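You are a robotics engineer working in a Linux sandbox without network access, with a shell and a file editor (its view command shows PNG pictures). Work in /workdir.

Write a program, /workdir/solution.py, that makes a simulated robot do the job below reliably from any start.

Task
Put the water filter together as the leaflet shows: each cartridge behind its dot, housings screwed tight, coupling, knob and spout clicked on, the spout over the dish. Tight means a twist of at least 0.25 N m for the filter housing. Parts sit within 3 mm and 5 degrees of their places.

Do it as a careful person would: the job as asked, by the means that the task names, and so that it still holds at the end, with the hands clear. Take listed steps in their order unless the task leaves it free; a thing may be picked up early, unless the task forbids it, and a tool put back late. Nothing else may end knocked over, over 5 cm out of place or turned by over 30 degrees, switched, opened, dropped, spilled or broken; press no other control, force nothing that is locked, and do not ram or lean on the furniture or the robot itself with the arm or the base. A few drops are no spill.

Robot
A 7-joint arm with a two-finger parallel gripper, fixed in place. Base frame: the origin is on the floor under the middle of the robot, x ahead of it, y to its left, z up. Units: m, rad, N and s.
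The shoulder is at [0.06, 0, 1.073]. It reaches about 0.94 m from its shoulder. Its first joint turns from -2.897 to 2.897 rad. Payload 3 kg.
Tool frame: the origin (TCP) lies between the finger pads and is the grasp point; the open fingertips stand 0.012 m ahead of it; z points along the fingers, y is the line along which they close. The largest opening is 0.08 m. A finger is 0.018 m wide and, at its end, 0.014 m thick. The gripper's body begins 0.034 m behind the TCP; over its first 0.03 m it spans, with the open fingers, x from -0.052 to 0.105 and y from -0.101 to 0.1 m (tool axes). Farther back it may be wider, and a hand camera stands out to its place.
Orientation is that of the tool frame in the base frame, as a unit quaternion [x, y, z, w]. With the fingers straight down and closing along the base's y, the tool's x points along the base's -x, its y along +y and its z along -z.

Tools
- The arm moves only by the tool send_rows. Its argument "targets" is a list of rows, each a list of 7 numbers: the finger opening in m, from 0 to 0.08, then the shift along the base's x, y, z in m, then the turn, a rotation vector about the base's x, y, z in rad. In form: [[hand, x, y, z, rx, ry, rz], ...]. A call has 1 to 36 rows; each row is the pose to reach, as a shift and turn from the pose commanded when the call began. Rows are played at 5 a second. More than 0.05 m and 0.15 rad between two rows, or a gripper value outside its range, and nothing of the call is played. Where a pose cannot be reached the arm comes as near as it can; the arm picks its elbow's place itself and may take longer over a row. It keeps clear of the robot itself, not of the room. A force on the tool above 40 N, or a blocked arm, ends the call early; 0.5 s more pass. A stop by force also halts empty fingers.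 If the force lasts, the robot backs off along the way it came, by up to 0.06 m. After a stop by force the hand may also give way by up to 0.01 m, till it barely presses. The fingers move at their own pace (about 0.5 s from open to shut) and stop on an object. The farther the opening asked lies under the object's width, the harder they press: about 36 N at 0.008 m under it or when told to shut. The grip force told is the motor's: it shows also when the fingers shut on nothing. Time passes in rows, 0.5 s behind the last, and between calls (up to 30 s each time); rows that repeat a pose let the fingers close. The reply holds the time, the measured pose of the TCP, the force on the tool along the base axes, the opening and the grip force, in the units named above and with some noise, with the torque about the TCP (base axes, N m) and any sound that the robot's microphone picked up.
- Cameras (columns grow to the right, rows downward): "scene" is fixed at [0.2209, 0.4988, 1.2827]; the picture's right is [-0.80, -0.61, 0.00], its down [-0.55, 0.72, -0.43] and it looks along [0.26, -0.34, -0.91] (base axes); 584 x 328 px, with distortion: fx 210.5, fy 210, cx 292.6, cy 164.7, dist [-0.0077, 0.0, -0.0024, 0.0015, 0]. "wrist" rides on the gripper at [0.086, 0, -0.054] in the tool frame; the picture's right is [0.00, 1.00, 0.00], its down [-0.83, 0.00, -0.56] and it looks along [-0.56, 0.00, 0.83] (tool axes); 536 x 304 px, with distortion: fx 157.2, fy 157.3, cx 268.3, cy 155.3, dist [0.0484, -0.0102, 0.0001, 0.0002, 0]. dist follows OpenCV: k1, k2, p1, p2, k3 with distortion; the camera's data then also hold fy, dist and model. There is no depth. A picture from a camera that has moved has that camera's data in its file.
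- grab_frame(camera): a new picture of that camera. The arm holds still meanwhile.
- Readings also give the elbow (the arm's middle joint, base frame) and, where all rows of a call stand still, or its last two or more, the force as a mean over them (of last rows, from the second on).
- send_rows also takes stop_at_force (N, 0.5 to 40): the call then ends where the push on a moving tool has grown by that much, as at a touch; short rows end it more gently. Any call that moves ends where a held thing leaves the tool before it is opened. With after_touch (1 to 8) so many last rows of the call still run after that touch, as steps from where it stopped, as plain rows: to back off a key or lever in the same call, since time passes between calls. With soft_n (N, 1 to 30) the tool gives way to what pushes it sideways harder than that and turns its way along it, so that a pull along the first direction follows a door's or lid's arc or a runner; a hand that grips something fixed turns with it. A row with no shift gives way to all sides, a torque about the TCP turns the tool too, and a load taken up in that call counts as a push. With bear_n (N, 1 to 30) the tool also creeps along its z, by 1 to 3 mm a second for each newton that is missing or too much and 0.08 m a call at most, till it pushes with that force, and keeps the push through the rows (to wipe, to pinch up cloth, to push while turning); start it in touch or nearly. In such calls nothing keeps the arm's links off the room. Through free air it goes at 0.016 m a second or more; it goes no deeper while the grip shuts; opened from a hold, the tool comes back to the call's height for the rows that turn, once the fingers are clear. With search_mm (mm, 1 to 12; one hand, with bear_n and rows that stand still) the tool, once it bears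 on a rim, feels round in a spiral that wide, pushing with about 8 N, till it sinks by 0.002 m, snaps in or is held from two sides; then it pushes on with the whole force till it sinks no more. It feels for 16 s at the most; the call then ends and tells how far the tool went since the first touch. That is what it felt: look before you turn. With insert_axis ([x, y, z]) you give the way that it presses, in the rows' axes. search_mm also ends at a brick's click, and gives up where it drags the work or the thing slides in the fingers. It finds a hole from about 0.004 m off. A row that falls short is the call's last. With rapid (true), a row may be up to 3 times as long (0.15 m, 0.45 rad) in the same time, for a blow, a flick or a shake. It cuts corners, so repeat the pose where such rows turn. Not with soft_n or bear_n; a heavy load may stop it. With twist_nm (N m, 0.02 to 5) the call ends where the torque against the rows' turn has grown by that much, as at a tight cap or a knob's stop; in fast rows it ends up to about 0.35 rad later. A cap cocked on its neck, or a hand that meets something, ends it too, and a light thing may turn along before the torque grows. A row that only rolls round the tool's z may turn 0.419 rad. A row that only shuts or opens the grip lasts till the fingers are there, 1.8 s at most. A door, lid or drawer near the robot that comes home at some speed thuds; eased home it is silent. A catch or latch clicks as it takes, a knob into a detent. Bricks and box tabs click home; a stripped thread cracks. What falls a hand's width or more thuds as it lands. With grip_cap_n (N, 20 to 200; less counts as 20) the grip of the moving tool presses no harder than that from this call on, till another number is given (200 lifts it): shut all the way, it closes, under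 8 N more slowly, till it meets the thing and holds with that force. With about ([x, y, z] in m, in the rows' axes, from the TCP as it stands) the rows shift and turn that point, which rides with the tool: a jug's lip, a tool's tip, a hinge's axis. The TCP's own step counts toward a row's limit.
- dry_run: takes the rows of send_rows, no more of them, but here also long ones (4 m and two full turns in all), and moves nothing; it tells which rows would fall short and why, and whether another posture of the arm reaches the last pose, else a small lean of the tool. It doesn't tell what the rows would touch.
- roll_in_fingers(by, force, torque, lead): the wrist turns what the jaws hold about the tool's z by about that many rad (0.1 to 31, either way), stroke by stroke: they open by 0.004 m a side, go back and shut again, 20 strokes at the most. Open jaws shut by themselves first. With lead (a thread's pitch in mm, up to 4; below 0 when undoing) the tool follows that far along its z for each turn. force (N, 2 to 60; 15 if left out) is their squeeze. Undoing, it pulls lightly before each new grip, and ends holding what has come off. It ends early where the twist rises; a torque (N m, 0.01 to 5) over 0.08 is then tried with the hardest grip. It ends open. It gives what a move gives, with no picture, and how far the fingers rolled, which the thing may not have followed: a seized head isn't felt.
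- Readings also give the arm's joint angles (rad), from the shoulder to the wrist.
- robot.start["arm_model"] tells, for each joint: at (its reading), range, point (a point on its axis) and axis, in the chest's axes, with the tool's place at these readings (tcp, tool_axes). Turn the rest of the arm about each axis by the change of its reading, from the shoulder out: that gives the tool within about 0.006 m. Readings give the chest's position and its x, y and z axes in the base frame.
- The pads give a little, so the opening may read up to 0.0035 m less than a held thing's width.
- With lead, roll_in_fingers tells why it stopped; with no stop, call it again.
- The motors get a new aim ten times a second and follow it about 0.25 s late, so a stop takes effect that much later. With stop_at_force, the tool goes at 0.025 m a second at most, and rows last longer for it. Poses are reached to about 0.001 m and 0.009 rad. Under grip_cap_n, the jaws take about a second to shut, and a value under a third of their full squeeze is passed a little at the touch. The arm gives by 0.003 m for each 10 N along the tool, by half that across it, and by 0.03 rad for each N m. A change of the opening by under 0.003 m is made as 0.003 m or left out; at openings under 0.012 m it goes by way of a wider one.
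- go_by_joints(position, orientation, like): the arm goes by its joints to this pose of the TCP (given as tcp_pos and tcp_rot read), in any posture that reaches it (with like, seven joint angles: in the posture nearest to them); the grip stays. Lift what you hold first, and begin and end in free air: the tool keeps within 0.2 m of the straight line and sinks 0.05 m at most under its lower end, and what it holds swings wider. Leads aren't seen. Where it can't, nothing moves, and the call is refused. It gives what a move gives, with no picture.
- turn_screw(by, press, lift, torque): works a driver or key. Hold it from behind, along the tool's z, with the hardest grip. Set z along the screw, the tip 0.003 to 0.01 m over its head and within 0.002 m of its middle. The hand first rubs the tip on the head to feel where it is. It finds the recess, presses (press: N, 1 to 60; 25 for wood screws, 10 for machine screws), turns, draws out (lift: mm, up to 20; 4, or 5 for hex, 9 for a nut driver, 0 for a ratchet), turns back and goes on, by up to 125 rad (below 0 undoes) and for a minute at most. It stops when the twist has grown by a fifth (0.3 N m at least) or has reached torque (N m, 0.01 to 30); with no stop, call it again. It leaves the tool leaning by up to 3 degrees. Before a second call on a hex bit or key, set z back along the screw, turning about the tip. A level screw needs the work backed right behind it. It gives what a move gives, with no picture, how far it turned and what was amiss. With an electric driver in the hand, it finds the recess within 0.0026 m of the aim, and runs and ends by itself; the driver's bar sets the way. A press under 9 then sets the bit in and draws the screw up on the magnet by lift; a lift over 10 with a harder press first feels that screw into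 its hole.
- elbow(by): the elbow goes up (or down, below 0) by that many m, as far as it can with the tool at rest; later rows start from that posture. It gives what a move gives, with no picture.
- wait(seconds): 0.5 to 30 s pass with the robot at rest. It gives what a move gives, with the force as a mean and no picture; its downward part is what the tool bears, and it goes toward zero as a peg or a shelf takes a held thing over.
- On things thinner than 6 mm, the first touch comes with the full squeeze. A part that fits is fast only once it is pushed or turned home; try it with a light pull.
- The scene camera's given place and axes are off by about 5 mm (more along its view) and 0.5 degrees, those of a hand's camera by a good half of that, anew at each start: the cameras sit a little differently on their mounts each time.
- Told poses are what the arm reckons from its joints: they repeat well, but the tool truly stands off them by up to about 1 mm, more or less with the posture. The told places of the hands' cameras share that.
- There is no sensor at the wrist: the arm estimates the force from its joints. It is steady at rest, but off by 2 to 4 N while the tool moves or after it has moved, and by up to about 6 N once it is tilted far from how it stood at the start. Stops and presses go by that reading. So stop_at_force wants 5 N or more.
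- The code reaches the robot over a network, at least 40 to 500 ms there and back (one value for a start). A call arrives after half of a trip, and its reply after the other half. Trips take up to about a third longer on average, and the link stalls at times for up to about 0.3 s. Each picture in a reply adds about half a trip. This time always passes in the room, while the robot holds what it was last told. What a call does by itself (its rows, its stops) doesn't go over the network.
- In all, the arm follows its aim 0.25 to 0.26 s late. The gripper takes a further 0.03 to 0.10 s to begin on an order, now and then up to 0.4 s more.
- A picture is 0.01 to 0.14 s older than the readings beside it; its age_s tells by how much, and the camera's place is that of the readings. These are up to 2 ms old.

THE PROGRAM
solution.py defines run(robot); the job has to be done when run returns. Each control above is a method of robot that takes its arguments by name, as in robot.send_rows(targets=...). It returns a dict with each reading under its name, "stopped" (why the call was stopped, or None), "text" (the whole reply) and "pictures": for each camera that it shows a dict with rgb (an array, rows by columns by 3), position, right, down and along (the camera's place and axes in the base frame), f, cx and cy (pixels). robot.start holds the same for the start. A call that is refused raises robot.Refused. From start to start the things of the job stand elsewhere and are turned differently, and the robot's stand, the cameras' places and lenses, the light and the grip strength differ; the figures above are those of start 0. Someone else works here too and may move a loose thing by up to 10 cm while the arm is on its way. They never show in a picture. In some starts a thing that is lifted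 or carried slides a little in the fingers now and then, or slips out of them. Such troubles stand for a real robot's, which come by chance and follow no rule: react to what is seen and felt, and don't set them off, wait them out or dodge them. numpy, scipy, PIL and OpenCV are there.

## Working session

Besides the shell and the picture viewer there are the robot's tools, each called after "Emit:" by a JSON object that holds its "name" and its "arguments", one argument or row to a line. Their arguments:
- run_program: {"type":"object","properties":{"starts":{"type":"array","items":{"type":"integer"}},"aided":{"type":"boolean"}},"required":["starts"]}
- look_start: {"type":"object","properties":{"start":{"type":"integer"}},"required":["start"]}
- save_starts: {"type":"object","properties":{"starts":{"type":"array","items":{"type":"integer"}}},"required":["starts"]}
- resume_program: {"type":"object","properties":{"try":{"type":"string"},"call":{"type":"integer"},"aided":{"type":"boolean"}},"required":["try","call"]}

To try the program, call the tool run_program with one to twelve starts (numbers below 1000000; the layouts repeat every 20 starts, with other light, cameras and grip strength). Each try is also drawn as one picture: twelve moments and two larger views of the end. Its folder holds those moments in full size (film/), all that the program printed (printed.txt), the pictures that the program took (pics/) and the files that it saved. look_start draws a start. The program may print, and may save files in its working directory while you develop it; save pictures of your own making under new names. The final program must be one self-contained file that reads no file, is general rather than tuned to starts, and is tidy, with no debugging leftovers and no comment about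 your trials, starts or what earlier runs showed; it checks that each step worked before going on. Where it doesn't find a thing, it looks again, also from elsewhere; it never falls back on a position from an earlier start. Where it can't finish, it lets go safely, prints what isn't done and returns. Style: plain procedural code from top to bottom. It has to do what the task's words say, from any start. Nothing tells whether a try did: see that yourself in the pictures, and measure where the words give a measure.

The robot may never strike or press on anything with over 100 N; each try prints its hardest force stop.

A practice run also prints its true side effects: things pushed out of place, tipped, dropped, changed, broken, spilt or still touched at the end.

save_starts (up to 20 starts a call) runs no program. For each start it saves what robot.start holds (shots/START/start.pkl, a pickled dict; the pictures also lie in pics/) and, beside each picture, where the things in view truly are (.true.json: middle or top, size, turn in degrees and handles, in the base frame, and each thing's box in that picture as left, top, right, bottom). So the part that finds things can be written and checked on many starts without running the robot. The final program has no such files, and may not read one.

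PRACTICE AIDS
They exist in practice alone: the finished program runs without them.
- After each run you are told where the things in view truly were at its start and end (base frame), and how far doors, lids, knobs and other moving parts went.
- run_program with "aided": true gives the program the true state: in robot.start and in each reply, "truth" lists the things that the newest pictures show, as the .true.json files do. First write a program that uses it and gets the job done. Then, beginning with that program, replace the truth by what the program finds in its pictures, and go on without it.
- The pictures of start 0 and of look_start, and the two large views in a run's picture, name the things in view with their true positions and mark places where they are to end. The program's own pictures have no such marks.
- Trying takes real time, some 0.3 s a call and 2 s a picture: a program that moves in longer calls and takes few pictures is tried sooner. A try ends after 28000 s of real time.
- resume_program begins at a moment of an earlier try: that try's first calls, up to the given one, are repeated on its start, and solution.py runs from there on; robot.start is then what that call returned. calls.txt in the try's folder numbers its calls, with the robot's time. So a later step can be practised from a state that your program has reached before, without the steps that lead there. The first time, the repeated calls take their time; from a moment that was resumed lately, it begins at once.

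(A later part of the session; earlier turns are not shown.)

```bash
cd /workdir && sed -n 420,530p src/f_job.py; cat src/z_dev.py; cat src/e_track.py
```

```text
    for call in range(4):
        if call:
            track_base(look(robot), 0.004, held["name"])
            nominal = place_in(WORLD["base"], local + grip_of("housing")["height"] * UP)
            move(robot, np.r_[nominal[:2], min(HAND["pos"][2], nominal[2] + 0.006)], pace=0.003, rest=2)
        note(robot.roll_in_fingers(by=20, force=25, torque=0.42, lead=3), may_stop=True)
        HAND["opening"] = HAND["width"]
        debug("screwed", (HAND["pos"] + HAND["rot"] @ held["pos"] - place_in(WORLD["base"], local)) * 1e3)
        if "rose" in HAND["text"]:
            set_fingers(robot, 0.0)
            rest = HAND["torque"][2]
            tight = play(robot, np.outer(np.linspace(0.01, 0.25, 25), [0, 0, 0, 0, 0, -1]), twist_nm=0.33)
            debug("twist", HAND["torque"][2] - rest, tight)
            set_fingers(robot, grip_of("housing")["leave"])
            if tight:
                glide(robot, UP * 0.03, pace=0.006, rest=2)
                return
    raise Trouble("the housing doesn't get tight")


def put(robot, local):
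    """Fit the held part at this place on the base, and see that it sits there."""
    name, kind = HAND["held"]["name"], HAND["held"]["kind"]
    for _ in range(4):
        cloud = cloud_without()
        plan = plan_put(local, cloud)
        go_over(robot, plan, cloud)
        view = look(robot)
        measure_held(view)
        moved = track_base(view, 0.008)
        track_around(view, plan["goal"])
        if moved < 0.01 and np.abs(cloud_without() - cloud).max() < 0.012:
            break
    go_down(robot, plan)
    if kind == "housing":
        line_up(robot, local, grip_of(kind)["hover"])
        if glide(robot, -UP * (gap_to(local) - 0.026), pace=0.006, rest=2, stop_at_force=10):
            raise Trouble("the housing doesn't pass over its cartridge")
    heard = line_up(robot, local, grip_of(kind)["hover"], 0.0006) if kind == "seal" else insert(robot, local)
    if kind == "housing":
        screw_on(robot, local)
    else:
        leave(robot, local)
    check_seat(robot, name, local, heard)
    FITTED[name] = local
    set_base(WORLD["base"])


def put_back(robot):
    """Set the held part down where it came from."""
    held = HAND["held"]
    grip, home, cloud = grip_of(held["kind"]), held["home"], cloud_without()
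    rots = turn(np.outer(np.zeros(1) if held["kind"] == "spout" else YAWS, UP)) @ home["rot"] @ held["rot"].T
    plan = plan_visit(home["pos"] - rots @ held["pos"], rots, np.zeros(len(rots)), 0.025, grip["take"], cloud, held)
    go_over(robot, plan, cloud)
    go_down(robot, plan)
    touch_down(robot, 0.025)
    HAND["held"], WORLD[held["name"]] = None, home
    set_fingers(robot, grip["take"])


def fit_part(robot, name, local):
    for _ in range(3):
        debug("=====", name)
        try:
            if not HAND["held"]:
                take(robot, name)
            put(robot, local)
            return
        except Trouble as trouble:
            print(f"{name}: {trouble}")
            debug("TROUBLE", trouble)
            look(robot)
            if name in WORLD and "lost" not in WORLD[name] and WORLD[name]["pos"][2] > TABLE + 0.02 and WORLD[name]["rot"][2, 2] > 0.97:
                return
    if HAND["held"]:
        put_back(robot)


def run(robot):
    robot = Spy(robot)
    learn_arm(robot.start)
    learn_camera(robot.start)
    note(robot.start)
    HAND["opening"] = 0.08
    far_views = survey(robot)
    necks = read_dots(study_base(robot, far_views))
    study_tray(robot, "big tray", far_views)
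    study_tray(robot, "small tray", far_views)
    steps = [("dish", SEAT), ("knob", STEM), ("coupling", NIPPLE), ("grille", SEAT + 0.014 * UP)]
    steps += [(f"seal {i + 1}", neck) for i, neck in enumerate(NECKS)]
    steps += [(name, NECKS[necks[name]]) for name in CARTRIDGES]
    steps += [(f"cap {i + 1}", neck + 0.092 * UP) for i, neck in enumerate(NECKS)]
    steps += [(f"housing {i + 1}", neck + 0.0035 * UP) for i, neck in enumerate(NECKS[::-1])]
    steps += [("spout", SOCKET)]
    steps = dev_steps(steps, robot)
    for i, (name, local) in enumerate(steps):
        below = [other for other, place in steps[:i] if np.allclose(place[:2], local[:2])]
        if all(other in FITTED for other in below):
            fit_part(robot, name, local)
    go_clear(robot)
    missing = [name for name, _ in steps if name not in FITTED]
    print("Not done: " + ", ".join(missing) if missing else "The water filter is put together.")


import pickle, time
DEV = {"n": 0, "truth": None, "t0": time.time(), "halt": 0}
def fmt(x):
    if isinstance(x, np.ndarray): return str(np.round(x, 4).tolist())
    if isinstance(x, (float, np.floating)): return "%.4g" % x
    return str(x)
LOG = open("log.txt", "w", buffering=1)
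def debug(*a): print("   ", *[fmt(x) for x in a], file=LOG)
KNOWN = ("clock", "tcp_", "wrist_force", "torque", "width", "gripper_force", "joint", "elbow", "chest")
class Spy:
    def __init__(s, robot): s.r = robot; s.start = robot.start; s.Refused = robot.Refused; s.calls = 0; DEV["truth"] = robot.start.get("truth")
    def __getattr__(s, name):
        def call(**kw):
            r = getattr(s.r, name)(**kw); s.calls += 1
            if r.get("truth"): DEV["truth"] = r["truth"]
            if name == "grab_frame":
                p = dict(r["pictures"][kw["camera"]]); p["rgb"] = cv2.imencode(".png", p["rgb"])[1]
                pickle.dump(dict(p=p, width=HAND.get("width"), world=WORLD, fitted=FITTED, err=CAMERA["error"], held=HAND.get("held"), truth=r.get("truth"), at=CAMERA["at"], axes=CAMERA["axes"]), open("p%04d.pkl" % s.calls, "wb"))
                print("#%d look" % s.calls, file=LOG)
            elif "tcp_pos" in r:
                extra = " | ".join(l for l in r["text"].split("\n") if not l.startswith(KNOWN))
                print("#%d %s %s t%.0f p%s F%s T%s w%s q%s %s" % (s.calls, name[:5], {k: v for k, v in kw.items() if k not in ("targets", "position", "orientation", "like")} or "", r["clock"], r["tcp_pos"], r["wrist_force"], r["torque"], r["width"], np.round(r["joint angles"], 1).tolist() if name != "send_rows" else "", extra), file=LOG)
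                if DEV.get("strict") and "passed its limit" in r["text"]: raise SystemExit("hard stop")
            return r
        return call
NAMES = {"water filter base": "base", "housing seal": "seal", "sediment cartridge": "sediment", "carbon cartridge": "carbon", "ceramic cartridge": "ceramic", "cartridge cap": "cap", "drip dish": "dish", "drip grille": "grille", "filter housing": "housing", "inlet coupling": "coupling"}
BASES = [[0.464, 0.142], [0.49, 0.143], [0.551, 0.141], [0.396, 0.464], [0.505, 0.289], [0.429, 0.139], [0.584, 0.148], [0.404, 0.243], [0.421, 0.429], [0.579, 0.298], [0.451, 0.155], [0.436, 0.255], [0.601, 0.207], [0.501, 0.308], [0.547, 0.14], [0.565, 0.154], [0.502, 0.143], [0.516, 0.255], [0.457, 0.159], [0.401, 0.295]]
def held_truth(view, thing):
    kind = HAND["held"]["kind"]
    ts = [t for t in DEV["truth"] or [] if NAMES.get(t["name"], t["name"].split()[-1]) == kind]
    if not ts or kind == "spout": return ""
    mid = place_in(thing, UP * grip_of(kind)["top"] / 2)
    t = min(ts, key=lambda t: np.linalg.norm(t["centre"] - mid))
    return "T" + str(np.round((t["centre"] - mid) @ view["tool"] * 1e3, 1).tolist()).replace(" ", "") + str(t["tilt"])
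def dev_steps(steps, robot):
    layout = int(np.linalg.norm(np.array(BASES) - place_in(WORLD["base"], np.array([-0.0325, -0.013, 0]))[:2], axis=1).argmin())
    want = SUBSET.get(layout)
    debug("layout", layout, want)
    DEV["layout"] = layout
    if want is None: return steps
    if isinstance(want, int): return [(n, l) for n, l in steps if l[1] == NECKS[want][1] or n == "spout"]
    return [(n, l) for n, l in steps if n.split()[0] in want]
SUBSET = {}


# ---------------------------------------------------------------- keeping track of the things

FITTED = {}
CARTRIDGES = ("sediment", "carbon", "ceramic")
# The likeness below which a thing doesn't count as seen.
FAINT = {"dish": 0.3, "grille": 0.23, "housing": 0.33, "spout": 0.38, "base": 0.27}


def seen(thing, score):
    return score > FAINT.get(thing["kind"], 0.4)


def assembly():
    """The base and the parts on it as one thing."""
    shape = dict(SHAPES["base"], tubes=list(SHAPES["base"]["tubes"]))
    for name, local in FITTED.items():
        x, y, z = local / MM
        shape["tubes"] += [(x, y, z + foot, z + top, *rest) for _, _, foot, top, *rest in shape_of(WORLD[name])["tubes"]]
    return dict(WORLD["base"], shape=shape)


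def set_base(base):
    WORLD["base"] = make_thing("base", base["pos"], base["rot"])
    for name, local in FITTED.items():
        WORLD[name] = make_thing(WORLD[name]["kind"], place_in(base, local), base["rot"])


def hiders(view, *names):
    """What may stand in front of the named things in the view."""
    things = [thing for thing in others_than(*names) if thing["kind"] not in ("tray", "leaflet") and "lost" not in thing]
    return things + ([held_in_world(HAND["held"], view["tcp"], view["tool"])] if HAND["held"] else [])


def track_base(view, reach, *ignored):
    """Find the base anew in the view; gives how far it was from where it was thought to be."""
    before, others = assembly(), hiders(view, "base", *FITTED, *ignored)
    base, score = locate([view], before, others, reach)
    debug("base", np.round((base["pos"] - before["pos"])[:2] * 1e3, 1), round(math.degrees(wrap(yaw_of(base) - yaw_of(before))), 2), round(score, 2))
    if not seen(base, score):
        turned = [dict(before, rot=turn(UP * angle) @ before["rot"]) for angle in np.arange(-0.4, 0.41, 0.08)]
        base, score = max((search([view], guess, others, 0.11) for guess in turned), key=lambda match: match[1])
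        debug("BASE SEARCHED", base["pos"], score)
        if not seen(base, score):
            raise Trouble("the base isn't to be seen")
    set_base(base)
    return np.linalg.norm(place_in(base, SOCKET) - place_in(before, SOCKET)) + np.linalg.norm(base["pos"] - before["pos"])


def ground_under(thing):
    """The height at which the thing's foot stands at its place: on the table, on a tray or on a tray's rails."""
    for tray, parts in LAYOUT.items():
        local = (thing["pos"] - WORLD[tray]["pos"]) @ WORLD[tray]["rot"] / MM
        if np.abs(local[:2]).max() < 123:
            rests = [z for name, (x, y, z) in parts.items() if name.split()[0] == thing["kind"]
                     and math.hypot(local[0] - x, (local[1] - y) * (0.3 if thing["kind"] == "seal" else 1)) < 15]
            return TABLE + TRAY_FLOOR + max(rests + [0]) * MM
    return TABLE


def track_part(views, name, reach, doubt=0.9):
    """Find a loose part anew, near its place or else round about; gives whether it was seen."""
    before, others = WORLD[name], hiders(views[0], name)
    thing, score = locate(views, before, nearby(others, before, views), reach)
    debug("part", name, np.round((thing["pos"] - before["pos"])[:2] * 1e3, 1), round(score, 2))
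    if not seen(thing, score):
        thing, score = search(views, before, others, 0.11)
        thing = dict(thing, pos=np.r_[thing["pos"][:2], ground_under(thing)])
        thing, score = locate(views, thing, others, 0.01)
        debug("SEARCHED", name, np.round((thing["pos"] - before["pos"]) * 1e3, 1), round(score, 2))
        if not seen(thing, doubt * score):
            return False
    WORLD[name] = thing
    return True


def track_around(view, spot, *ignored):
    """Follow the loose parts near the spot, so that the hand keeps clear of any that were moved."""
    for name, thing in list(WORLD.items()):
        if (thing["kind"] in PAINT and name not in ("base", *FITTED, *ignored) and "lost" not in thing
                and np.linalg.norm((thing["pos"] - spot)[:2]) < 0.26 and well_shown(view, name)):
            track_part([view], name, 0.004, 0.75)


def well_shown(view, name):
    thing = WORLD[name]
    shown = len(seen_edges(view, thing, nearby(hiders(view, name), thing, [view]))[0])
    points = outline(thing, view["eye"])[0]
    return shown > 0.7 * (~covered(points, view["eye"], thing, -0.3)).sum()


def look_from(robot, pos, yaw, lean=0.0):
    """Take a picture from about this pose."""
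    cloud = cloud_without()
    choices = [(spin, shift) for spin in (0, 0.3, -0.3) for shift in np.vstack([np.zeros(3), circle(0.06, 6), 0.06 * UP])]
    plan = plan_visit(np.array([pos + shift for _, shift in choices]), np.array([tool_down(yaw + spin, lean) for spin, _ in choices]),
                      np.array([abs(spin) + 10 * np.linalg.norm(shift) for spin, shift in choices]), 0.0, 0.08, cloud, HAND["held"])
    go_over(robot, plan, cloud)
    if np.linalg.norm(plan["hover"] - plan["top"]) > 0.001:
        go_down(robot, plan)
    return look(robot)


def bearing_of(pos):
    return math.atan2(pos[1] - ARM["point"][0, 1], pos[0] - ARM["point"][0, 0])


def survey(robot):
    """Find the base, the trays and the leaflet from high above."""
    move(robot, np.r_[HAND["pos"][:2], 1.1])
    views = []
    for radius, lean, bearings in ((0.36, -0.15, (-0.45, 0.15, 0.75, 1.35)), (0.46, 0.0, (-1.2, -0.5, 0.2, 0.9, 1.6))):
        for bearing in sorted(bearings, reverse=bool(bearing_of(HAND["pos"]) > 0.45)):
            views.append(look_from(robot, ARM["point"][0] * [1, 1, 0] + radius * heading(bearing) + 1.1 * UP, bearing, lean))
        found = {"base": find_marks(views, "base", np.arange(0, 2 * math.pi, 0.05))}
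        found.update({tray: find_marks(views, tray, yaw_of(found["base"][0]) + np.arange(-1, 1, 0.05)) for tray in LAYOUT})
        debug("marks", {name: round(score, 2) for name, (_, score) in found.items()})
        if all(score > 0.7 for _, score in found.values()):
            break
    for name, (thing, score) in found.items():
        if score < 0.62:
            raise Trouble(f"the {name} wasn't found")
        WORLD[name] = locate(views, thing, [])[0]
    set_leaflet(views)
    for tray in LAYOUT:
        lay_out(tray)
    return views


def set_leaflet(views):
    """Where the leaflet isn't made out, the room right behind the base is kept clear."""
    leaflet, score = find_leaflet(views, WORLD["base"])
    debug("leaflet", score)
    WORLD["leaflet"] = leaflet if score > 0.8 else make_thing("leaflet", place_in(WORLD["base"], np.array([0.06, 0, 0])), WORLD["base"]["rot"])


def lay_out(tray):
    for name, local in LAYOUT[tray].items():
        lean = turn([0, -0.075 if name == "spout" else 0, 0])
        WORLD[name] = make_thing(name.split()[0], place_in(WORLD[tray], np.array(local) * MM) + TRAY_FLOOR * UP, WORLD[tray]["rot"] @ lean)


def study_base(robot, far_views):
    """Look at the base from several sides. That tells where the camera truly sits on the hand, and shows the dots."""
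    views = []
    for local, spin, lean in (((-40, -15, 250), 0, 0.1), ((-40, -60, 230), -1.1, 0), ((-40, 30, 230), 1.1, 0),
                              ((-20, -60, 100), 0, 0), ((-70, 0, 110), 0, 0.25)):
        views.append(look_from(robot, place_in(WORLD["base"], np.array(local) * MM), yaw_of(WORLD["base"]) + spin, lean))
        track_base(views[-1], 0.012)
        views[-1]["base"] = WORLD["base"]["pos"]
    views = [view for view in views if np.linalg.norm(view["base"] - WORLD["base"]["pos"]) < 0.025]
    base, share = fit_thing(views, WORLD["base"], [], TURNING, reaches=(8, 6, 4, 3, 2, 1.5, 1.25), calibrate=True)
    debug("camera", np.round(CAMERA["error"] * [1e3, 1e3, 1e3, 57.3, 57.3, 57.3], 2), share)
    set_base(base)
    set_leaflet([aim_view(view) for view in far_views[:4] + views[:3]])
    return views[-1]


def shade(view, points, white):
    """How much darker and how much more orange the points are than the white ones."""
    red, green, blue = np.log(np.median(sample(view["image"], project(view, points)), 0) + 8) \
        - np.log(np.median(sample(view["image"], project(view, white)), 0) + 8)
    return np.array([-(red + green + blue) / 3, red - blue])


def match_colours(shades):
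    """Which cartridge each of three shades stands for: the most orange is ceramic, the darker of the others carbon."""
    debug("shades", np.round(np.array(shades, float), 2))
    ceramic = max(range(3), key=lambda i: shades[i][1])
    sediment, carbon = sorted(set(range(3)) - {ceramic}, key=lambda i: shades[i][0])
    return {"sediment": sediment, "carbon": carbon, "ceramic": ceramic}


def read_dots(view):
    """For each cartridge, the neck behind its dot."""
    base = WORLD["base"]
    middles = [dot.mean(0) for dot in DOTS]
    inner = [place_in(base, (middle + 0.4 * (dot - middle)) * MM) for dot, middle in zip(DOTS, middles)]
    beside = [place_in(base, (middle + np.array([[0, -18, 0], [0, 18, 0]])) * MM) for middle in middles]
    return match_colours([shade(view, points, white) for points, white in zip(inner, beside)])


def study_tray(robot, tray, far_views):
    """Find the parts on a tray from close by."""
    middle = WORLD[tray]["pos"]
    facing = yaw_of(WORLD[tray])
    view = look_from(robot, np.r_[middle[:2] - 0.02 * heading(facing)[:2], 0.98], facing + wrap(bearing_of(middle) - facing) / 2, -0.1)
    WORLD[tray] = locate([view] + far_views, WORLD[tray], [])[0]
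    lay_out(tray)
    laid = [WORLD[name]["pos"] for name in LAYOUT[tray]]
    if sum(track_part([view], name, 0.01) for name in LAYOUT[tray]) < 6:
        raise Trouble(f"the parts on the {tray} weren't found")
    WORLD[tray]["pos"] = WORLD[tray]["pos"] + np.median([WORLD[name]["pos"] - pos for name, pos in zip(LAYOUT[tray], laid)], 0)
    if "carbon" in LAYOUT[tray]:
        things = [WORLD[name] for name in CARTRIDGES]
        fronts = [thing["pos"] + 0.0175 * unit((view["eye"] - thing["pos"]) * [1, 1, 0]) for thing in things]
        shades = [shade(view, front + np.outer(np.linspace(0.025, 0.07, 9), UP), place_in(thing, CARTRIDGE_TOP[1] * MM))
                  for front, thing in zip(fronts, things)]
        for name, i in match_colours(shades).items():
            WORLD[name] = dict(things[i], kind=name)
```

```bash
cd /workdir && cat src/b_shapes.py; cat src/c_vision.py
```

```text
# ---------------------------------------------------------------- what the things look like (mm, from the middle of the foot)
# A tube is (x, y, foot, top, outer radius, inner radius, rounding of the top, edges that show); the letters stand for
# the outer top rim, the inner top rim, the rim of the foot and the sides. A wire is (points, radius); a box is
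# (low corner, high corner).

def path(corners, step):
    """Points about step apart along the straight lines between the corners."""
    corners = np.array(corners, float)
    legs = [np.linspace(a, b, 2 + int(np.linalg.norm(b - a) / step))[:-1] for a, b in zip(corners, corners[1:])]
    return np.vstack(legs + [corners[-1]])


def loop(points):
    return np.vstack([points, points[:1]])


NECKS = [np.array([0.0, y, 30.0]) * MM for y in (80, 0, -80)]
NIPPLE = np.array([0.0, 130, 30.0]) * MM
STEM = np.array([-22, -141, 30.0]) * MM
SOCKET = np.array([25.0, -141, 30.0]) * MM
SEAT = np.array([-78.0, -141, 8.0]) * MM
DOTS = [circle(7.4, 16)[:, [2, 0, 1]] + [-45.3, y, 16.0] for y in (80, 0, -80)]
SPOUT_BENDS = [[0, 0, 44], [0, 0, 141], [-9.3, 0, 159], [-27, 0, 167.6], [-86.5, 0, 167.6], [-99.6, 0, 160],
               [-104, 0, 148], [-104, 0, 130]]
TRAY_RIMS = [[[123 * s, -110, 10], [123 * s, 110, 10]] for s in (1, -1)] + [[[-110, 123 * s, 10], [110, 123 * s, 10]] for s in (1, -1)]
CARTRIDGE = {"tubes": [(0, 0, 0, 7.5, 17.5, 0, 0, "b"), (0, 0, 7.5, 83.5, 17.5, 0, 0, "bs"),
                       (0, 0, 83.5, 90.7, 17.8, 0, 0, "tb"), (0, 0, 90.7, 102, 6.9, 0, 2, "ts")]}
SHAPES = {
    "base": {"tubes": [(0, y, 30, 47, 21.95, 18.95, 0, "tibs") for y in (80, 0, -80)]
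             + [(0, y, 29.8, 30, 4.85, 0, 0, "t") for y in (80, 0, -80)]
             + [(25, -141, 30, 47, 13.1, 8.1, 0, "ti"), (-22, -141, 30, 43, 4.9, 0, 0, ""),
                (0, 130, 30, 43, 4, 0, 0, ""), (-78, -141, 8, 13.4, 31.9, 28.6, 0, "")],
             "boxes": [([-44.5, -174, 0], [44.5, 144, 29.5]), ([-110, -173, 0], [-45, -109, 7.5])],
             "wires": [(loop(dot), 0.0) for dot in DOTS]},
    "dish": {"tubes": [(0, 0, 1.5, 17.7, 27.8, 25.3, 0, "tibs"), (0, 0, 3, 14, 25.3, 19.7, 0, "i"), (0, 0, 0, 3, 19.7, 0, 0, "t")]},
    "grille": {"tubes": [(0, 0, 3, 8, 24, 0, 1.4, "t"), (0, 0, 1, 3, 23.8, 0, 0, "b"), (0, 0, 7.9, 8, 2, 0, 0, "t")]},
    "knob": {"tubes": [(0, 0, 2, 24, 16, 0, 2.3, "ts"), (0, 0, 0, 2, 15.7, 0, 0, "b")]},
    "coupling": {"tubes": [(0, 0, 0, 21.5, 9.9, 0, 1, "bs"), (0, 0, 22.1, 27.8, 7.3, 3, 0, "tib")]},
    "seal": {"tubes": [(0, 0, 0, 4, 26.9, 22.9, 0, "")], "wires": [(loop(circle(24.9, 44)) + 2 * UP, 2.5)]},
    "sediment": CARTRIDGE, "carbon": CARTRIDGE, "ceramic": CARTRIDGE,
    "cap": {"tubes": [(0, 0, 2, 18, 14, 0, 2.1, "ts"), (0, 0, 0, 2, 13.7, 0, 0, "b")]},
    "housing": {"tubes": [(0, 0, 113.7, 133, 17.6, 0, 3.5, "tbs")], "glass": [(0, 0, 0, 107, 26.4, 0, 0, "bs")]},
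    "spout": {"tubes": [(0, 0, 0, 16, 6.3, 0, 0, "b"), (0, 0, 16, 36, 11.9, 0, 3, "tbs"), (0, 0, 42.4, 43.4, 7.9, 0, 0, "b")],
              "wires": [(path(SPOUT_BENDS, 5), 6.0)]},
    "tray": {"wires": [(path(rim, 10), 1.5) for rim in TRAY_RIMS]},
    "leaflet": {"wires": [(path([[0.58 * z, -225, z], [0.58 * z, 225, z]], 20), 4.0) for z in range(5, 276, 18)]},
}

# Spots that have a telling colour.
CARTRIDGE_TOP = ("white", circle(12.5, 8) + 90.7 * UP)
PAINT = {"dish": ("dark", circle(22, 8) + 14 * UP), "grille": ("holes", np.vstack([np.zeros((6, 3)), circle(9.3, 19), circle(18, 29)]) + 8 * UP),
         "knob": ("teal", circle(9, 8) + 24 * UP), "coupling": ("bluer", circle(5.5, 8) + 27 * UP),
         "seal": ("red", circle(24.9, 24) + 2 * UP), "cap": ("blue", circle(9, 8) + 18 * UP),
         "sediment": CARTRIDGE_TOP, "carbon": CARTRIDGE_TOP, "ceramic": CARTRIDGE_TOP,
         "housing": ("white", circle(10, 8) + 133 * UP), "spout": ("grey", path(SPOUT_BENDS[3:5], 8)),
         "base": ("white", np.array([[x, y, 30] for x in (-33, 33) for y in (-120, -40, 40, 120)]))}

# How the parts are laid out on their trays: where to look first.
LAYOUT = {"small tray": {"dish": (-15, 60, 0), "grille": (-15, -60, 8), "knob": (63, -75, 0), "coupling": (63, 75, 0),
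                         "cap 1": (-91, 70, 0), "cap 2": (-91, 0, 0), "cap 3": (-91, -70, 0), "spout": (104, 0, 1)},
          "big tray": {"seal 1": (-85, 85, 8), "seal 2": (-85, 0, 8), "seal 3": (-85, -85, 8),
                       "carbon": (-5, 80, 0), "ceramic": (-5, 0, 0), "sediment": (-5, -80, 0),
                       "housing 1": (75, -85, 0), "housing 2": (75, 0, 0), "housing 3": (75, 85, 0)}}
TRAY_FLOOR = 0.004

# What tells the trays and the base from afar: the height of a level, and colours at spots on it.
MARKS = {
    "small tray": (16, [("blue", circle(6, 4) + [-91, y, 0]) for y in (70, 0, -70)]
                   + [("teal", circle(8, 4) + [63, -75, 0]), ("dark", circle(20, 6) + [-15, 60, 0]),
                      ("grey", path([[-55, -95, 0], [-55, 95, 0]], 30))]),
    "big tray": (14, [("red", circle(25, 10) + [-85, y, 0]) for y in (85, 0, -85)]
                 + [("grey", np.array([[-85, y, 0] for y in (85, 0, -85)])),
                    ("grey", path([[-45, -112, 0], [110, -112, 0]], 30)), ("grey", path([[-45, 112, 0], [110, 112, 0]], 30))]),
    "base": (34, [("dark", circle(19, 8) + [0, y, 0]) for y in (80, 0, -80)]
             + [("white", path([[-34, -160, 0], [-34, 130, 0]], 30)), ("white", np.array([[0, y, 0] for y in (-115, -40, 40, 115)])),
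                ("white", circle(10, 4) + [-76, -141, 0]), ("dark", path([[-70, -70, 0], [-70, 140, 0]], 30))]),
}


def make_thing(kind, pos, rot=None):
    return {"kind": kind, "pos": np.array(pos, float), "rot": np.eye(3) if rot is None else rot}


def shape_of(thing):
    return thing.get("shape") or SHAPES[thing["kind"]]


def place_in(thing, local):
    return thing["pos"] + local @ thing["rot"].T


def yaw_of(thing):
    return math.atan2(thing["rot"][1, 0], thing["rot"][0, 0])


def cloud_of(thing):
    """Balls (x, y, z, radius) that cover the thing's surface."""
    shape = shape_of(thing)
    balls = []
    for x, y, foot, top, radius, *_ in shape.get("tubes", []) + shape.get("glass", []):
        for z in np.linspace(top, foot, 1 + int((top - foot) // 14)):
            rim = circle(radius, max(4, int(radius * 0.7))) + [x, y, z]
            balls.append(np.c_[rim, np.zeros(len(rim))])
    for points, radius in shape.get("wires", []):
        if radius:
            balls.append(np.c_[points, np.full(len(points), radius)])
    for low, high in shape.get("boxes", []):
        x, y = np.meshgrid(*[np.linspace(low[i], high[i], 2 + int((high[i] - low[i]) // 16)) for i in (0, 1)])
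        balls.append(np.c_[x.ravel(), y.ravel(), np.full(x.size, high[2]), np.zeros(x.size)])
    balls = np.vstack(balls) * MM
    return np.c_[place_in(thing, balls[:, :3]), balls[:, 3]]


def outline(thing, eye):
    """Points on the edges that the thing shows from eye, and the directions in which those edges run."""
    shape = shape_of(thing)
    eye = (eye - thing["pos"]) @ thing["rot"] / MM
    points, ways = [], []
    for x, y, foot, top, outer, inner, fillet, edges in shape.get("tubes", []) + shape.get("glass", []):
        for letter, radius, z, rounding in (("t", outer, top, fillet), ("i", inner, top, 0), ("b", outer, foot, 0)):
            if letter in edges:
                ring = circle(1.0, int(10 + 1.7 * radius))
                way = np.cross(UP, ring)
                rim = ring * (radius - rounding) + [x, y, z - rounding]
                normal = unit(np.cross(way, rim - eye))
                normal *= np.sign((normal * (ring + UP)).sum(1, keepdims=True))
                shows = (rounding == 0) | ((normal[:, 2] > -0.05) & ((normal * ring).sum(1) > -0.05))
                points.append((rim + rounding * normal)[shows])
                ways.append(way[shows])
        if "s" in edges:
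            bearing = math.atan2(eye[1] - y, eye[0] - x)
            spread = math.acos(min(1.0, outer / math.hypot(eye[0] - x, eye[1] - y)))
            heights = np.linspace(foot + 1.5, top - fillet - 1.0, 3 + int((top - foot) // 4))
            for angle in (bearing + spread, bearing - spread):
                points.append(heading(angle) * outer + [x, y, 0] + np.outer(heights, UP))
                ways.append(np.tile(UP, (len(heights), 1)))
    for line, radius in shape.get("wires", []):
        middle, way = (line[1:] + line[:-1]) / 2, unit(line[1:] - line[:-1])
        side = unit(np.cross(way, middle - eye))
        for sign in (1, -1) if radius else (0,):
            points.append(middle + sign * radius * side)
            ways.append(way)
    return place_in(thing, np.vstack(points) * MM), np.vstack(ways) @ thing["rot"].T


def through_boxes(start, way, boxes):
    """Whether the rays from start to start + way pass through any of the boxes."""
    way = np.where(np.abs(way) < 1e-9, 1e-9, way)
    a, b = (boxes[:, None, 0] - start) / way, (boxes[:, None, 1] - start) / way
    return (np.maximum(np.minimum(a, b).max(2), 0.0) < np.minimum(np.maximum(a, b).min(2), 1.0)).any(0)


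def covered(points, eye, thing, margin):
    """Which points the thing, grown by margin (mm), hides from eye."""
    shape = shape_of(thing)
    start = (points - thing["pos"]) @ thing["rot"] / MM
    way = (eye - points) @ thing["rot"] / MM
    hidden = np.zeros(len(points), bool)
    rise = np.where(np.abs(way[:, 2]) < 1e-6, 1e-6, way[:, 2])
    flat = way[:, :2]
    for x, y, foot, top, outer, inner, fillet, _ in shape.get("tubes", []):
        top -= fillet * (margin < 0)
        ends = np.sort(np.stack([foot - margin - start[:, 2], top + margin - start[:, 2]]) / rise, 0).clip(0.0, 1.0)
        rel = start[:, :2] - [x, y]
        closest = np.clip(-(rel * flat).sum(1) / np.maximum((flat * flat).sum(1), 1e-9), ends[0], ends[1])
        radii = np.linalg.norm(rel + np.stack([closest, ends[0], ends[1]])[:, :, None] * flat, axis=2)
        if top - foot + 2 * margin > 0:
            hidden |= (ends[1] > ends[0]) & (radii[0] < outer + margin) & (radii.max(0) > inner - margin * (inner > 0))
    if "boxes" in shape:
        hidden |= through_boxes(start, way, np.array(shape["boxes"], float))
    if margin > 0:
        for line, radius in shape.get("wires", []):
            if radius:
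                hidden |= segment_distance(line[None], start, start + way).min(1) < radius + margin + 0.5
    return hidden


# ---------------------------------------------------------------- pictures

CAMERA = {"error": np.zeros(6)}


def learn_camera(start):
    """Where the hand camera is said to sit on the tool."""
    picture = start["pictures"]["wrist"]
    CAMERA["at"] = (picture["position"] - ARM["tcp"]) @ ARM["tool"]
    CAMERA["axes"] = ARM["tool"].T @ np.array([picture["right"], picture["down"], picture["along"]]).T
    CAMERA["error"] = np.zeros(6)


def make_view(picture, opening):
    told = Rotation.from_matrix(np.array([picture["right"], picture["down"], picture["along"]]).T).as_matrix()
    tool = told @ CAMERA["axes"].T
    image = cv2.GaussianBlur(picture["rgb"].astype(np.float32), (0, 0), 0.7)
    view = {"image": image, "told": told, "told at": np.array(picture["position"]), "opening": opening,
            "tool": tool, "tcp": picture["position"] - tool @ CAMERA["at"],
            "focal": np.array([picture["f"], picture.get("fy", picture["f"])]),
            "middle": np.array([picture["cx"], picture["cy"]]), "dist": np.array(picture.get("dist", np.zeros(5))),
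            "slopes": slopes(image), "crisp": slopes(image - 0.9 * cv2.GaussianBlur(image, (0, 0), 3.0)),
            "level": image.mean(2) + 25, "tints": tints(image)}
    return aim_view(view)


def slopes(image):
    return [cv2.Sobel(image, cv2.CV_32F, *way, ksize=3, scale=0.125) for way in ((1, 0), (0, 1))]


def tints(image):
    """How much each pixel is of each colour, from 0 to 1; brightness is taken against that of the whole picture."""
    red, green, blue = np.log(image + 8).transpose(2, 0, 1)
    light = (red + green + blue) / 3
    light -= np.median(light[:len(light) * 2 // 3])
    levels = {"blue": np.minimum(blue - red - 0.35, 2 * (blue - green - 0.12)) / 0.3,
              "teal": np.minimum(green - red - 0.3, 2 * (green - blue + 0.2)) / 0.3,
              "red": (red - green - 0.5) / 0.3, "grey": (0.6 - np.abs(red - blue - 0.05)) / 0.25,
              "bluer": (blue - red - cv2.GaussianBlur(blue - red, (0, 0), 18) - 0.12) / 0.25,
              "holes": (cv2.morphologyEx(light, cv2.MORPH_BLACKHAT, np.ones((9, 9))) - 0.05) / 0.2,
              "white": (light - 0.05) / 0.3, "dark": (0.3 - light) / 0.4}
    return {name: np.clip(level, 0.0, 1.0) for name, level in levels.items()}


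def aim_view(view):
    view["eye"] = view["told at"] + view["told"] @ CAMERA["error"][:3]
    view["axes"] = view["told"] @ turn(CAMERA["error"][3:])
    return view


def project(view, points):
    """Pixels of the points; far outside the picture for those that aren't in front of the camera."""
    local = (points - view["eye"]) @ view["axes"]
    depth = np.maximum(local[..., 2], 1e-6)
    x, y = np.clip(local[..., 0] / depth, -1.9, 1.9), np.clip(local[..., 1] / depth, -1.3, 1.3)
    k1, k2, p1, p2, k3 = view["dist"]
    r2 = x * x + y * y
    gain = 1 + r2 * (k1 + r2 * (k2 + r2 * k3))
    bent = np.stack([x * gain + 2 * p1 * x * y + p2 * (r2 + 2 * x * x), y * gain + p1 * (r2 + 2 * y * y) + 2 * p2 * x * y], -1)
    return np.where(((np.abs(x) < 1.9) & (np.abs(y) < 1.3) & (depth > 0.02))[..., None],
                    bent * view["focal"] + view["middle"], -1000.0)


def in_picture(view, pixels, border=3):
    height, width = view["image"].shape[:2]
    return ((pixels > border) & (pixels < [width - 1 - border, height - 1 - border])).all(-1)


def sample(image, pixels):
    flat = pixels.reshape(-1, 2).astype(np.float32)
    padded = np.resize(flat, (-(-len(flat) // 512), 512, 2))
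    values = cv2.remap(image, padded, None, cv2.INTER_LINEAR, borderMode=cv2.BORDER_REPLICATE)
    return values.reshape(-1, *image.shape[2:])[:len(flat)].reshape(pixels.shape[:-1] + image.shape[2:])


def behind_fingers(view, points):
    """Which points the fingers hide; they are grown by the uncertainty of the camera's place."""
    half = view["opening"] / 2
    boxes = np.array([[[-0.012, half - 0.002, -0.014], [0.012, half + 0.017, 0.014]],
                      [[-0.013, half + 0.002, -0.024], [0.013, half + 0.025, -0.008]],
                      [[-0.014, half - 0.002, -0.04], [0.014, half + 0.03, -0.022]],
                      [[-0.034, -0.11, -0.1], [0.034, 0.11, -0.032]]])
    mirrored = boxes[:3] * [1, -1, 1]
    mirrored[:, :, 1] = mirrored[:, ::-1, 1]
    start = (points - view["tcp"]) @ view["tool"]
    return through_boxes(start, (view["eye"] - points) @ view["tool"], np.vstack([boxes, mirrored]))


def seen_edges(view, thing, others):
    """The thing's edge points that show in the view, their pixels and the edges' normals in the picture."""
    points, ways = outline(thing, view["eye"])
    pixels = project(view, points)
    show = ~covered(points, view["eye"], thing, -0.3)
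    show[show] = unhidden(view, points[show], others)
    points, pixels = points[show], pixels[show]
    run = unit(project(view, points + 1e-4 * ways[show]) - pixels)
    return points, pixels, np.stack([-run[:, 1], run[:, 0]], 1)


def edge_strength(view, pixels, normals):
    """Contrast across the edges at these pixels, from 0 to 1."""
    right, down = (sample(slope, pixels) for slope in view["crisp"])
    across = np.linalg.norm(right * normals[:, :1] + down * normals[:, 1:], axis=-1)
    along = np.linalg.norm(right * normals[:, 1:] - down * normals[:, :1], axis=-1)
    contrast = np.maximum(across - along, 0.0) / sample(view["level"], pixels)
    return contrast / (contrast + 0.03)


def nearest_edges(view, pixels, normals, reach):
    """How far along its normal each pixel lies from an edge in the picture, and that edge's weight."""
    steps = np.arange(-reach - 0.25, reach + 0.3, 0.25)
    spots = pixels[:, None] + steps[:, None] * normals[:, None]
    across = sum(sample(view["slopes"][i], spots) * normals[:, None, i:i + 1] for i in (0, 1))
    slope = cv2.GaussianBlur(np.linalg.norm(across, axis=2), (5, 1), 1.0, borderType=cv2.BORDER_REPLICATE)
    peaks = (slope[:, 1:-1] >= slope[:, :-2]) & (slope[:, 1:-1] > slope[:, 2:])
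    merit = slope[:, 1:-1] * peaks * np.exp(-(steps[1:-1] / reach) ** 2)
    best, rows = merit.argmax(1) + 1, np.arange(len(pixels))
    before, peak, after = slope[rows, best - 1], slope[rows, best], slope[rows, best + 1]
    offset = steps[best] + 0.125 * np.clip((before - after) / np.minimum(before - 2 * peak + after, -1e-6), -1, 1)
    contrast = peak / sample(view["level"], pixels)
    return offset, (merit.max(1) > 0) * np.clip((contrast - 0.02) / 0.1, 0.0, 1.0)


def pixel_rates(view, points, pixels, normals):
    """Pixels along the normals for each metre that the points move along x, y and z."""
    return np.stack([((project(view, points + 1e-4 * way) - pixels) * normals).sum(1) / 1e-4 for way in np.eye(3)], 1)


def fit_thing(views, thing, others, moves, pivot=None, reaches=(3.0, 2.0, 1.5, 1.25), calibrate=False):
    """Move the thing till its edges lie on those in the views.

    Each column of moves is a shift and a turn about pivot that is as likely as the others. With calibrate,
    the camera's place on the hand is fitted too. Returns the thing and the share of its edges that were found."""
    thing = dict(thing)
    pivot = np.zeros(3) if pivot is None else (pivot - thing["pos"]) @ thing["rot"]
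    count = moves.shape[1]
    spread = np.array([0.005, 0.005, 0.005, 0.01, 0.01, 0.01]) * calibrate
    gone = np.r_[np.zeros(count), calibrate * CAMERA["error"] / np.maximum(spread, 1e-9)]
    share = 0.0
    for reach in reaches:
        rates, offsets, weights = [], [], []
        centre = place_in(thing, pivot)
        for view in views:
            points, pixels, normals = seen_edges(aim_view(view), thing, others)
            if len(points) < 8:
                continue
            rate = pixel_rates(view, points, pixels, normals)
            own = np.hstack([rate, np.cross(points - centre, rate)]) @ moves
            camera = -np.hstack([rate @ view["told"], np.cross(points - view["eye"], rate) @ view["told"]]) * spread
            offset, weight = nearest_edges(view, pixels, normals, reach)
            rates.append(np.hstack([own, camera]))
            offsets.append(offset)
            weights.append(weight)
        if not rates:
            return thing, 0.0
        rates, offsets, weights = np.vstack(rates), np.concatenate(offsets), np.concatenate(weights)
        step = np.zeros(count + 6)
        for _ in range(5):
            trust = weights / (1 + ((offsets - rates @ step) / (0.35 * reach)) ** 2) ** 1.5
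            step = np.linalg.solve(rates.T @ (rates * trust[:, None]) + np.eye(count + 6), rates.T @ (trust * offsets) - gone)
        gone += step
        twist = moves @ step[:count]
        thing["rot"] = turn(twist[3:]) @ thing["rot"]
        thing["pos"] = centre + twist[:3] - thing["rot"] @ pivot
        CAMERA["error"] = CAMERA["error"] + step[count:] * spread
        share = float(((np.abs(offsets - rates @ step) < 0.7) & (weights > 0.1)).mean())
    return thing, share


def unhidden(view, points, others):
    show = in_picture(view, project(view, points)) & ~behind_fingers(view, points)
    for other in others:
        if show.any():
            show[show] = ~covered(points[show], view["eye"], other, 1.0)
    return show


def shift_scores(views, thing, others, shifts):
    """For each small shift of the thing, how well its edges and its colour agree with the views."""
    edges, count, colour, spots = np.zeros(len(shifts)), 0, np.zeros(len(shifts)), 0
    tint, paint = PAINT.get(thing["kind"], ("grey", np.zeros((0, 3))))
    paint = place_in(thing, paint * MM)
    for view in views:
        points, pixels, normals = seen_edges(view, thing, others)
        if len(points) >= 8:
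            every = slice(None, None, 1 + len(points) // 110)
            moved = project(view, points[every] + shifts[:, None])
            edges += (edge_strength(view, moved, normals[every]) * in_picture(view, moved)).sum(1)
            count += len(points[every])
            shown = paint[unhidden(view, paint, others)]
            if len(shown):
                colour += sample(view["tints"][tint], project(view, shown + shifts[:, None])).sum(1)
                spots += len(shown)
    return edges / (count + 5) * (0.3 + 0.7 * (colour + 0.5) / (spots + 1))


def square(reach, step):
    line = np.arange(-round(reach / step), round(reach / step) + 1) * step
    x, y = np.meshgrid(line, line)
    return np.c_[x.ravel(), y.ravel(), np.zeros(x.size)]


def freedom(shift=(0, 0, 0), spin=(0, 0, 0), axes=np.eye(3)):
    """Columns for fit_thing, from the likely shifts along the axes and turns about them."""
    both = np.kron(np.eye(2), axes) * np.r_[shift, spin]
    return both[:, np.r_[shift, spin] > 0]


STANDING = freedom((0.01, 0.01, 0))
TURNING = freedom((0.01, 0.01, 0), (0, 0, 0.05))
LEANING = freedom((0.005, 0.005, 0), (0.04, 0.04, 0.1))


def likeness(views, thing, others):
    return float(shift_scores(views, thing, others, np.zeros((1, 3)))[0])


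def locate(views, thing, others, reach=0.008):
    """Find a standing thing that is within reach of where it is thought to be; also gives its likeness there."""
    shifts = square(reach, reach / 8)
    thing = dict(thing, pos=thing["pos"] + shifts[shift_scores(views, thing, others, shifts).argmax()])
    moves = {"base": TURNING, "tray": TURNING, "spout": LEANING if len(views) > 1 else TURNING}.get(thing["kind"], STANDING)
    thing, _ = fit_thing(views, thing, others, moves)
    return thing, likeness(views, thing, others)


# ---------------------------------------------------------------- finding things from afar

MAP_STEP = 0.004
MAP = square(0.8, MAP_STEP).reshape(401, 401, 3) + [0.3, 0.2, TABLE]


def find_marks(views, name, yaws):
    """The place of a tray or of the base, by its colours on a map of the table; also gives how well they agree."""
    level, marks = MARKS[name]
    spots = MAP + level * MM * UP
    sums, total = {tint: 0.0 for tint, _ in marks}, 1e-3
    for view in views:
        distance = np.linalg.norm(spots - view["eye"], axis=2)
        pixels = project(view, spots)
        weight = in_picture(view, pixels) & (distance < 0.85)
        weight[weight] = ~behind_fingers(view, spots[weight])
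        weight = weight / distance ** 4
        total = total + weight
        for tint in sums:
            sums[tint] = sums[tint] + weight * sample(view["tints"][tint], pixels)
    maps = {tint: np.pad(cv2.GaussianBlur((sums[tint] / total).astype(np.float32), (0, 0), 0.6), 50) for tint in sums}
    if "red" in maps:
        maps["red"] = np.minimum(3 * maps["red"], 1.0)
    best = (-1.0, None)
    for yaw in yaws:
        score = np.zeros(MAP.shape[:2], np.float32)
        for tint, points in marks:
            cells = np.round(points * MM @ turn(UP * yaw).T / MAP_STEP).astype(int) + 50
            score += np.sqrt(sum(maps[tint][y:y + len(MAP), x:x + len(MAP)] for x, y, _ in cells) / len(cells)) / len(marks)
        if score.max() > best[0]:
            best = (float(score.max()), make_thing(name.split()[-1], MAP[np.unravel_index(score.argmax(), score.shape)], turn(UP * yaw)))
    return best[1], best[0]


def find_leaflet(views, base):
    """The leaflet behind the base: the sloping plane on which the views show the same print."""
    across, height = np.meshgrid(np.arange(-0.45, 0.451, 0.006), np.arange(0.02, 0.2, 0.006))
    sheet = np.stack([0.58 * height, across, height], 2)
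    greys = [cv2.GaussianBlur(np.log(view["image"].mean(2) + 8), (0, 0), 0.8) for view in views]
    best = (0.0, None)
    for yaw in np.radians(np.arange(-39, 40, 3)):
        for back in np.arange(0.04, 0.3, 0.008):
            plane = make_thing("leaflet", place_in(base, np.array([back, 0, 0])), base["rot"] @ turn(UP * yaw))
            spots = place_in(plane, sheet)
            prints = []
            for view, grey in zip(views, greys):
                pixels = project(view, spots)
                patch = sample(grey, pixels)
                detail = patch - cv2.blur(patch, (7, 7))
                prints.append(in_picture(view, pixels) * detail / np.sqrt(cv2.blur(detail ** 2, (9, 9)) + 0.003))
            alike = (sum(prints) ** 2 - sum(one ** 2 for one in prints)).mean(0)
            window = np.convolve(alike, np.ones(68) / 68, "same")
            if window.max() > best[0]:
                best = (float(window.max()), dict(plane, pos=place_in(plane, np.array([0, across[0, window.argmax()], 0]))))
    return best[1], best[0]


def search(views, thing, others, reach):
    """Look for a standing thing within reach of where it was; gives the best match and its likeness."""
    tile = square(0.024, 0.003)
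    found = []
    for middle in square(reach, 0.051):
        there = dict(thing, pos=thing["pos"] + middle)
        scores = shift_scores(views, there, nearby(others, there, views), tile)
        for other in others:
            scores *= np.linalg.norm((there["pos"] + tile - other["pos"])[:, :2], axis=1) > 0.02
        found.append((scores.max(), dict(there, pos=there["pos"] + tile[scores.argmax()])))
    found.sort(key=lambda match: -match[0])
    return max((locate(views, match, others, 0.004) for _, match in found[:5]), key=lambda match: match[1])


def nearby(others, thing, views):
    """Those of the others that may hide the thing in one of the views."""
    eyes = np.array([view["eye"] for view in views])
    spots = np.tile(thing["pos"], (len(eyes), 1))
    return [other for other in others
            if segment_distance(other["pos"][None] * [1, 1, 0], spots * [1, 1, 0], eyes * [1, 1, 0] + 1e-6).min()
            < {"base": 0.25, "spout": 0.18}.get(other["kind"], 0.1)]
```

```bash
cd /workdir && ls runs | tail -12; grep -n "passed its limit\|TROUBLE\|REFUSED" runs/029_start10*/log.txt | cut -c1-260 | head -20; grep -n "=====" runs/029_start10*/log.txt | head -5
```

```text
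028_start0
028_start3
028_start7
028_start9
029_start1
029_start10
029_start11
029_start2
029_start4
029_start5
029_start6
029_start8
122:#57 go_by  t92 p[0.5621, -0.2254, 1.3095] F[-1.3, 5.2, -0.3] T[-0.3, -0.13, 0.07] w0.08 q[1.0, -0.1, -1.3, 1.5, -0.1, 1.6, 0.6] stops so far: 1, the hardest at 113 N | stopped: the force on the tool passed its limit at 113 N (the readings are from after th
123:    TROUBLE the arm stopped: the force on the tool passed its limit at 113 N (the readings are from after the stop); the commanded pose is now the measured one
128:#59 go_by  t97 p[0.5643, -0.225, 1.3065] F[-10.1, -0.3, 0.1] T[0.19, -1.01, 0.5] w0.08 q[1.0, -0.2, -1.3, 1.5, -0.2, 1.6, 0.7] stops so far: 2, the hardest at 113 N | stopped: the force on the tool passed its limit at 74 N (the readings are from after the 
129:    TROUBLE the arm stopped: the force on the tool passed its limit at 74 N (the readings are from after the stop); the commanded pose is now the measured one
134:#61 go_by  t102 p[0.5708, -0.2197, 1.3041] F[-7.0, 3.2, -7.5] T[-0.5, -0.42, 0.49] w0.08 q[1.0, -0.2, -1.2, 1.6, -0.2, 1.5, 0.7] stops so far: 3, the hardest at 113 N | stopped: the force on the tool passed its limit at 70 N (the readings are from after th
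135:    TROUBLE the arm stopped: the force on the tool passed its limit at 70 N (the readings are from after the stop); the commanded pose is now the measured one
378:    TROUBLE the seal 2 isn't on its seat
410:    TROUBLE the seal 2 isn't to be found
441:    TROUBLE the seal 2 isn't to be found
117:    ===== dish
125:    ===== dish
131:    ===== dish
137:    ===== knob
195:    ===== coupling
```

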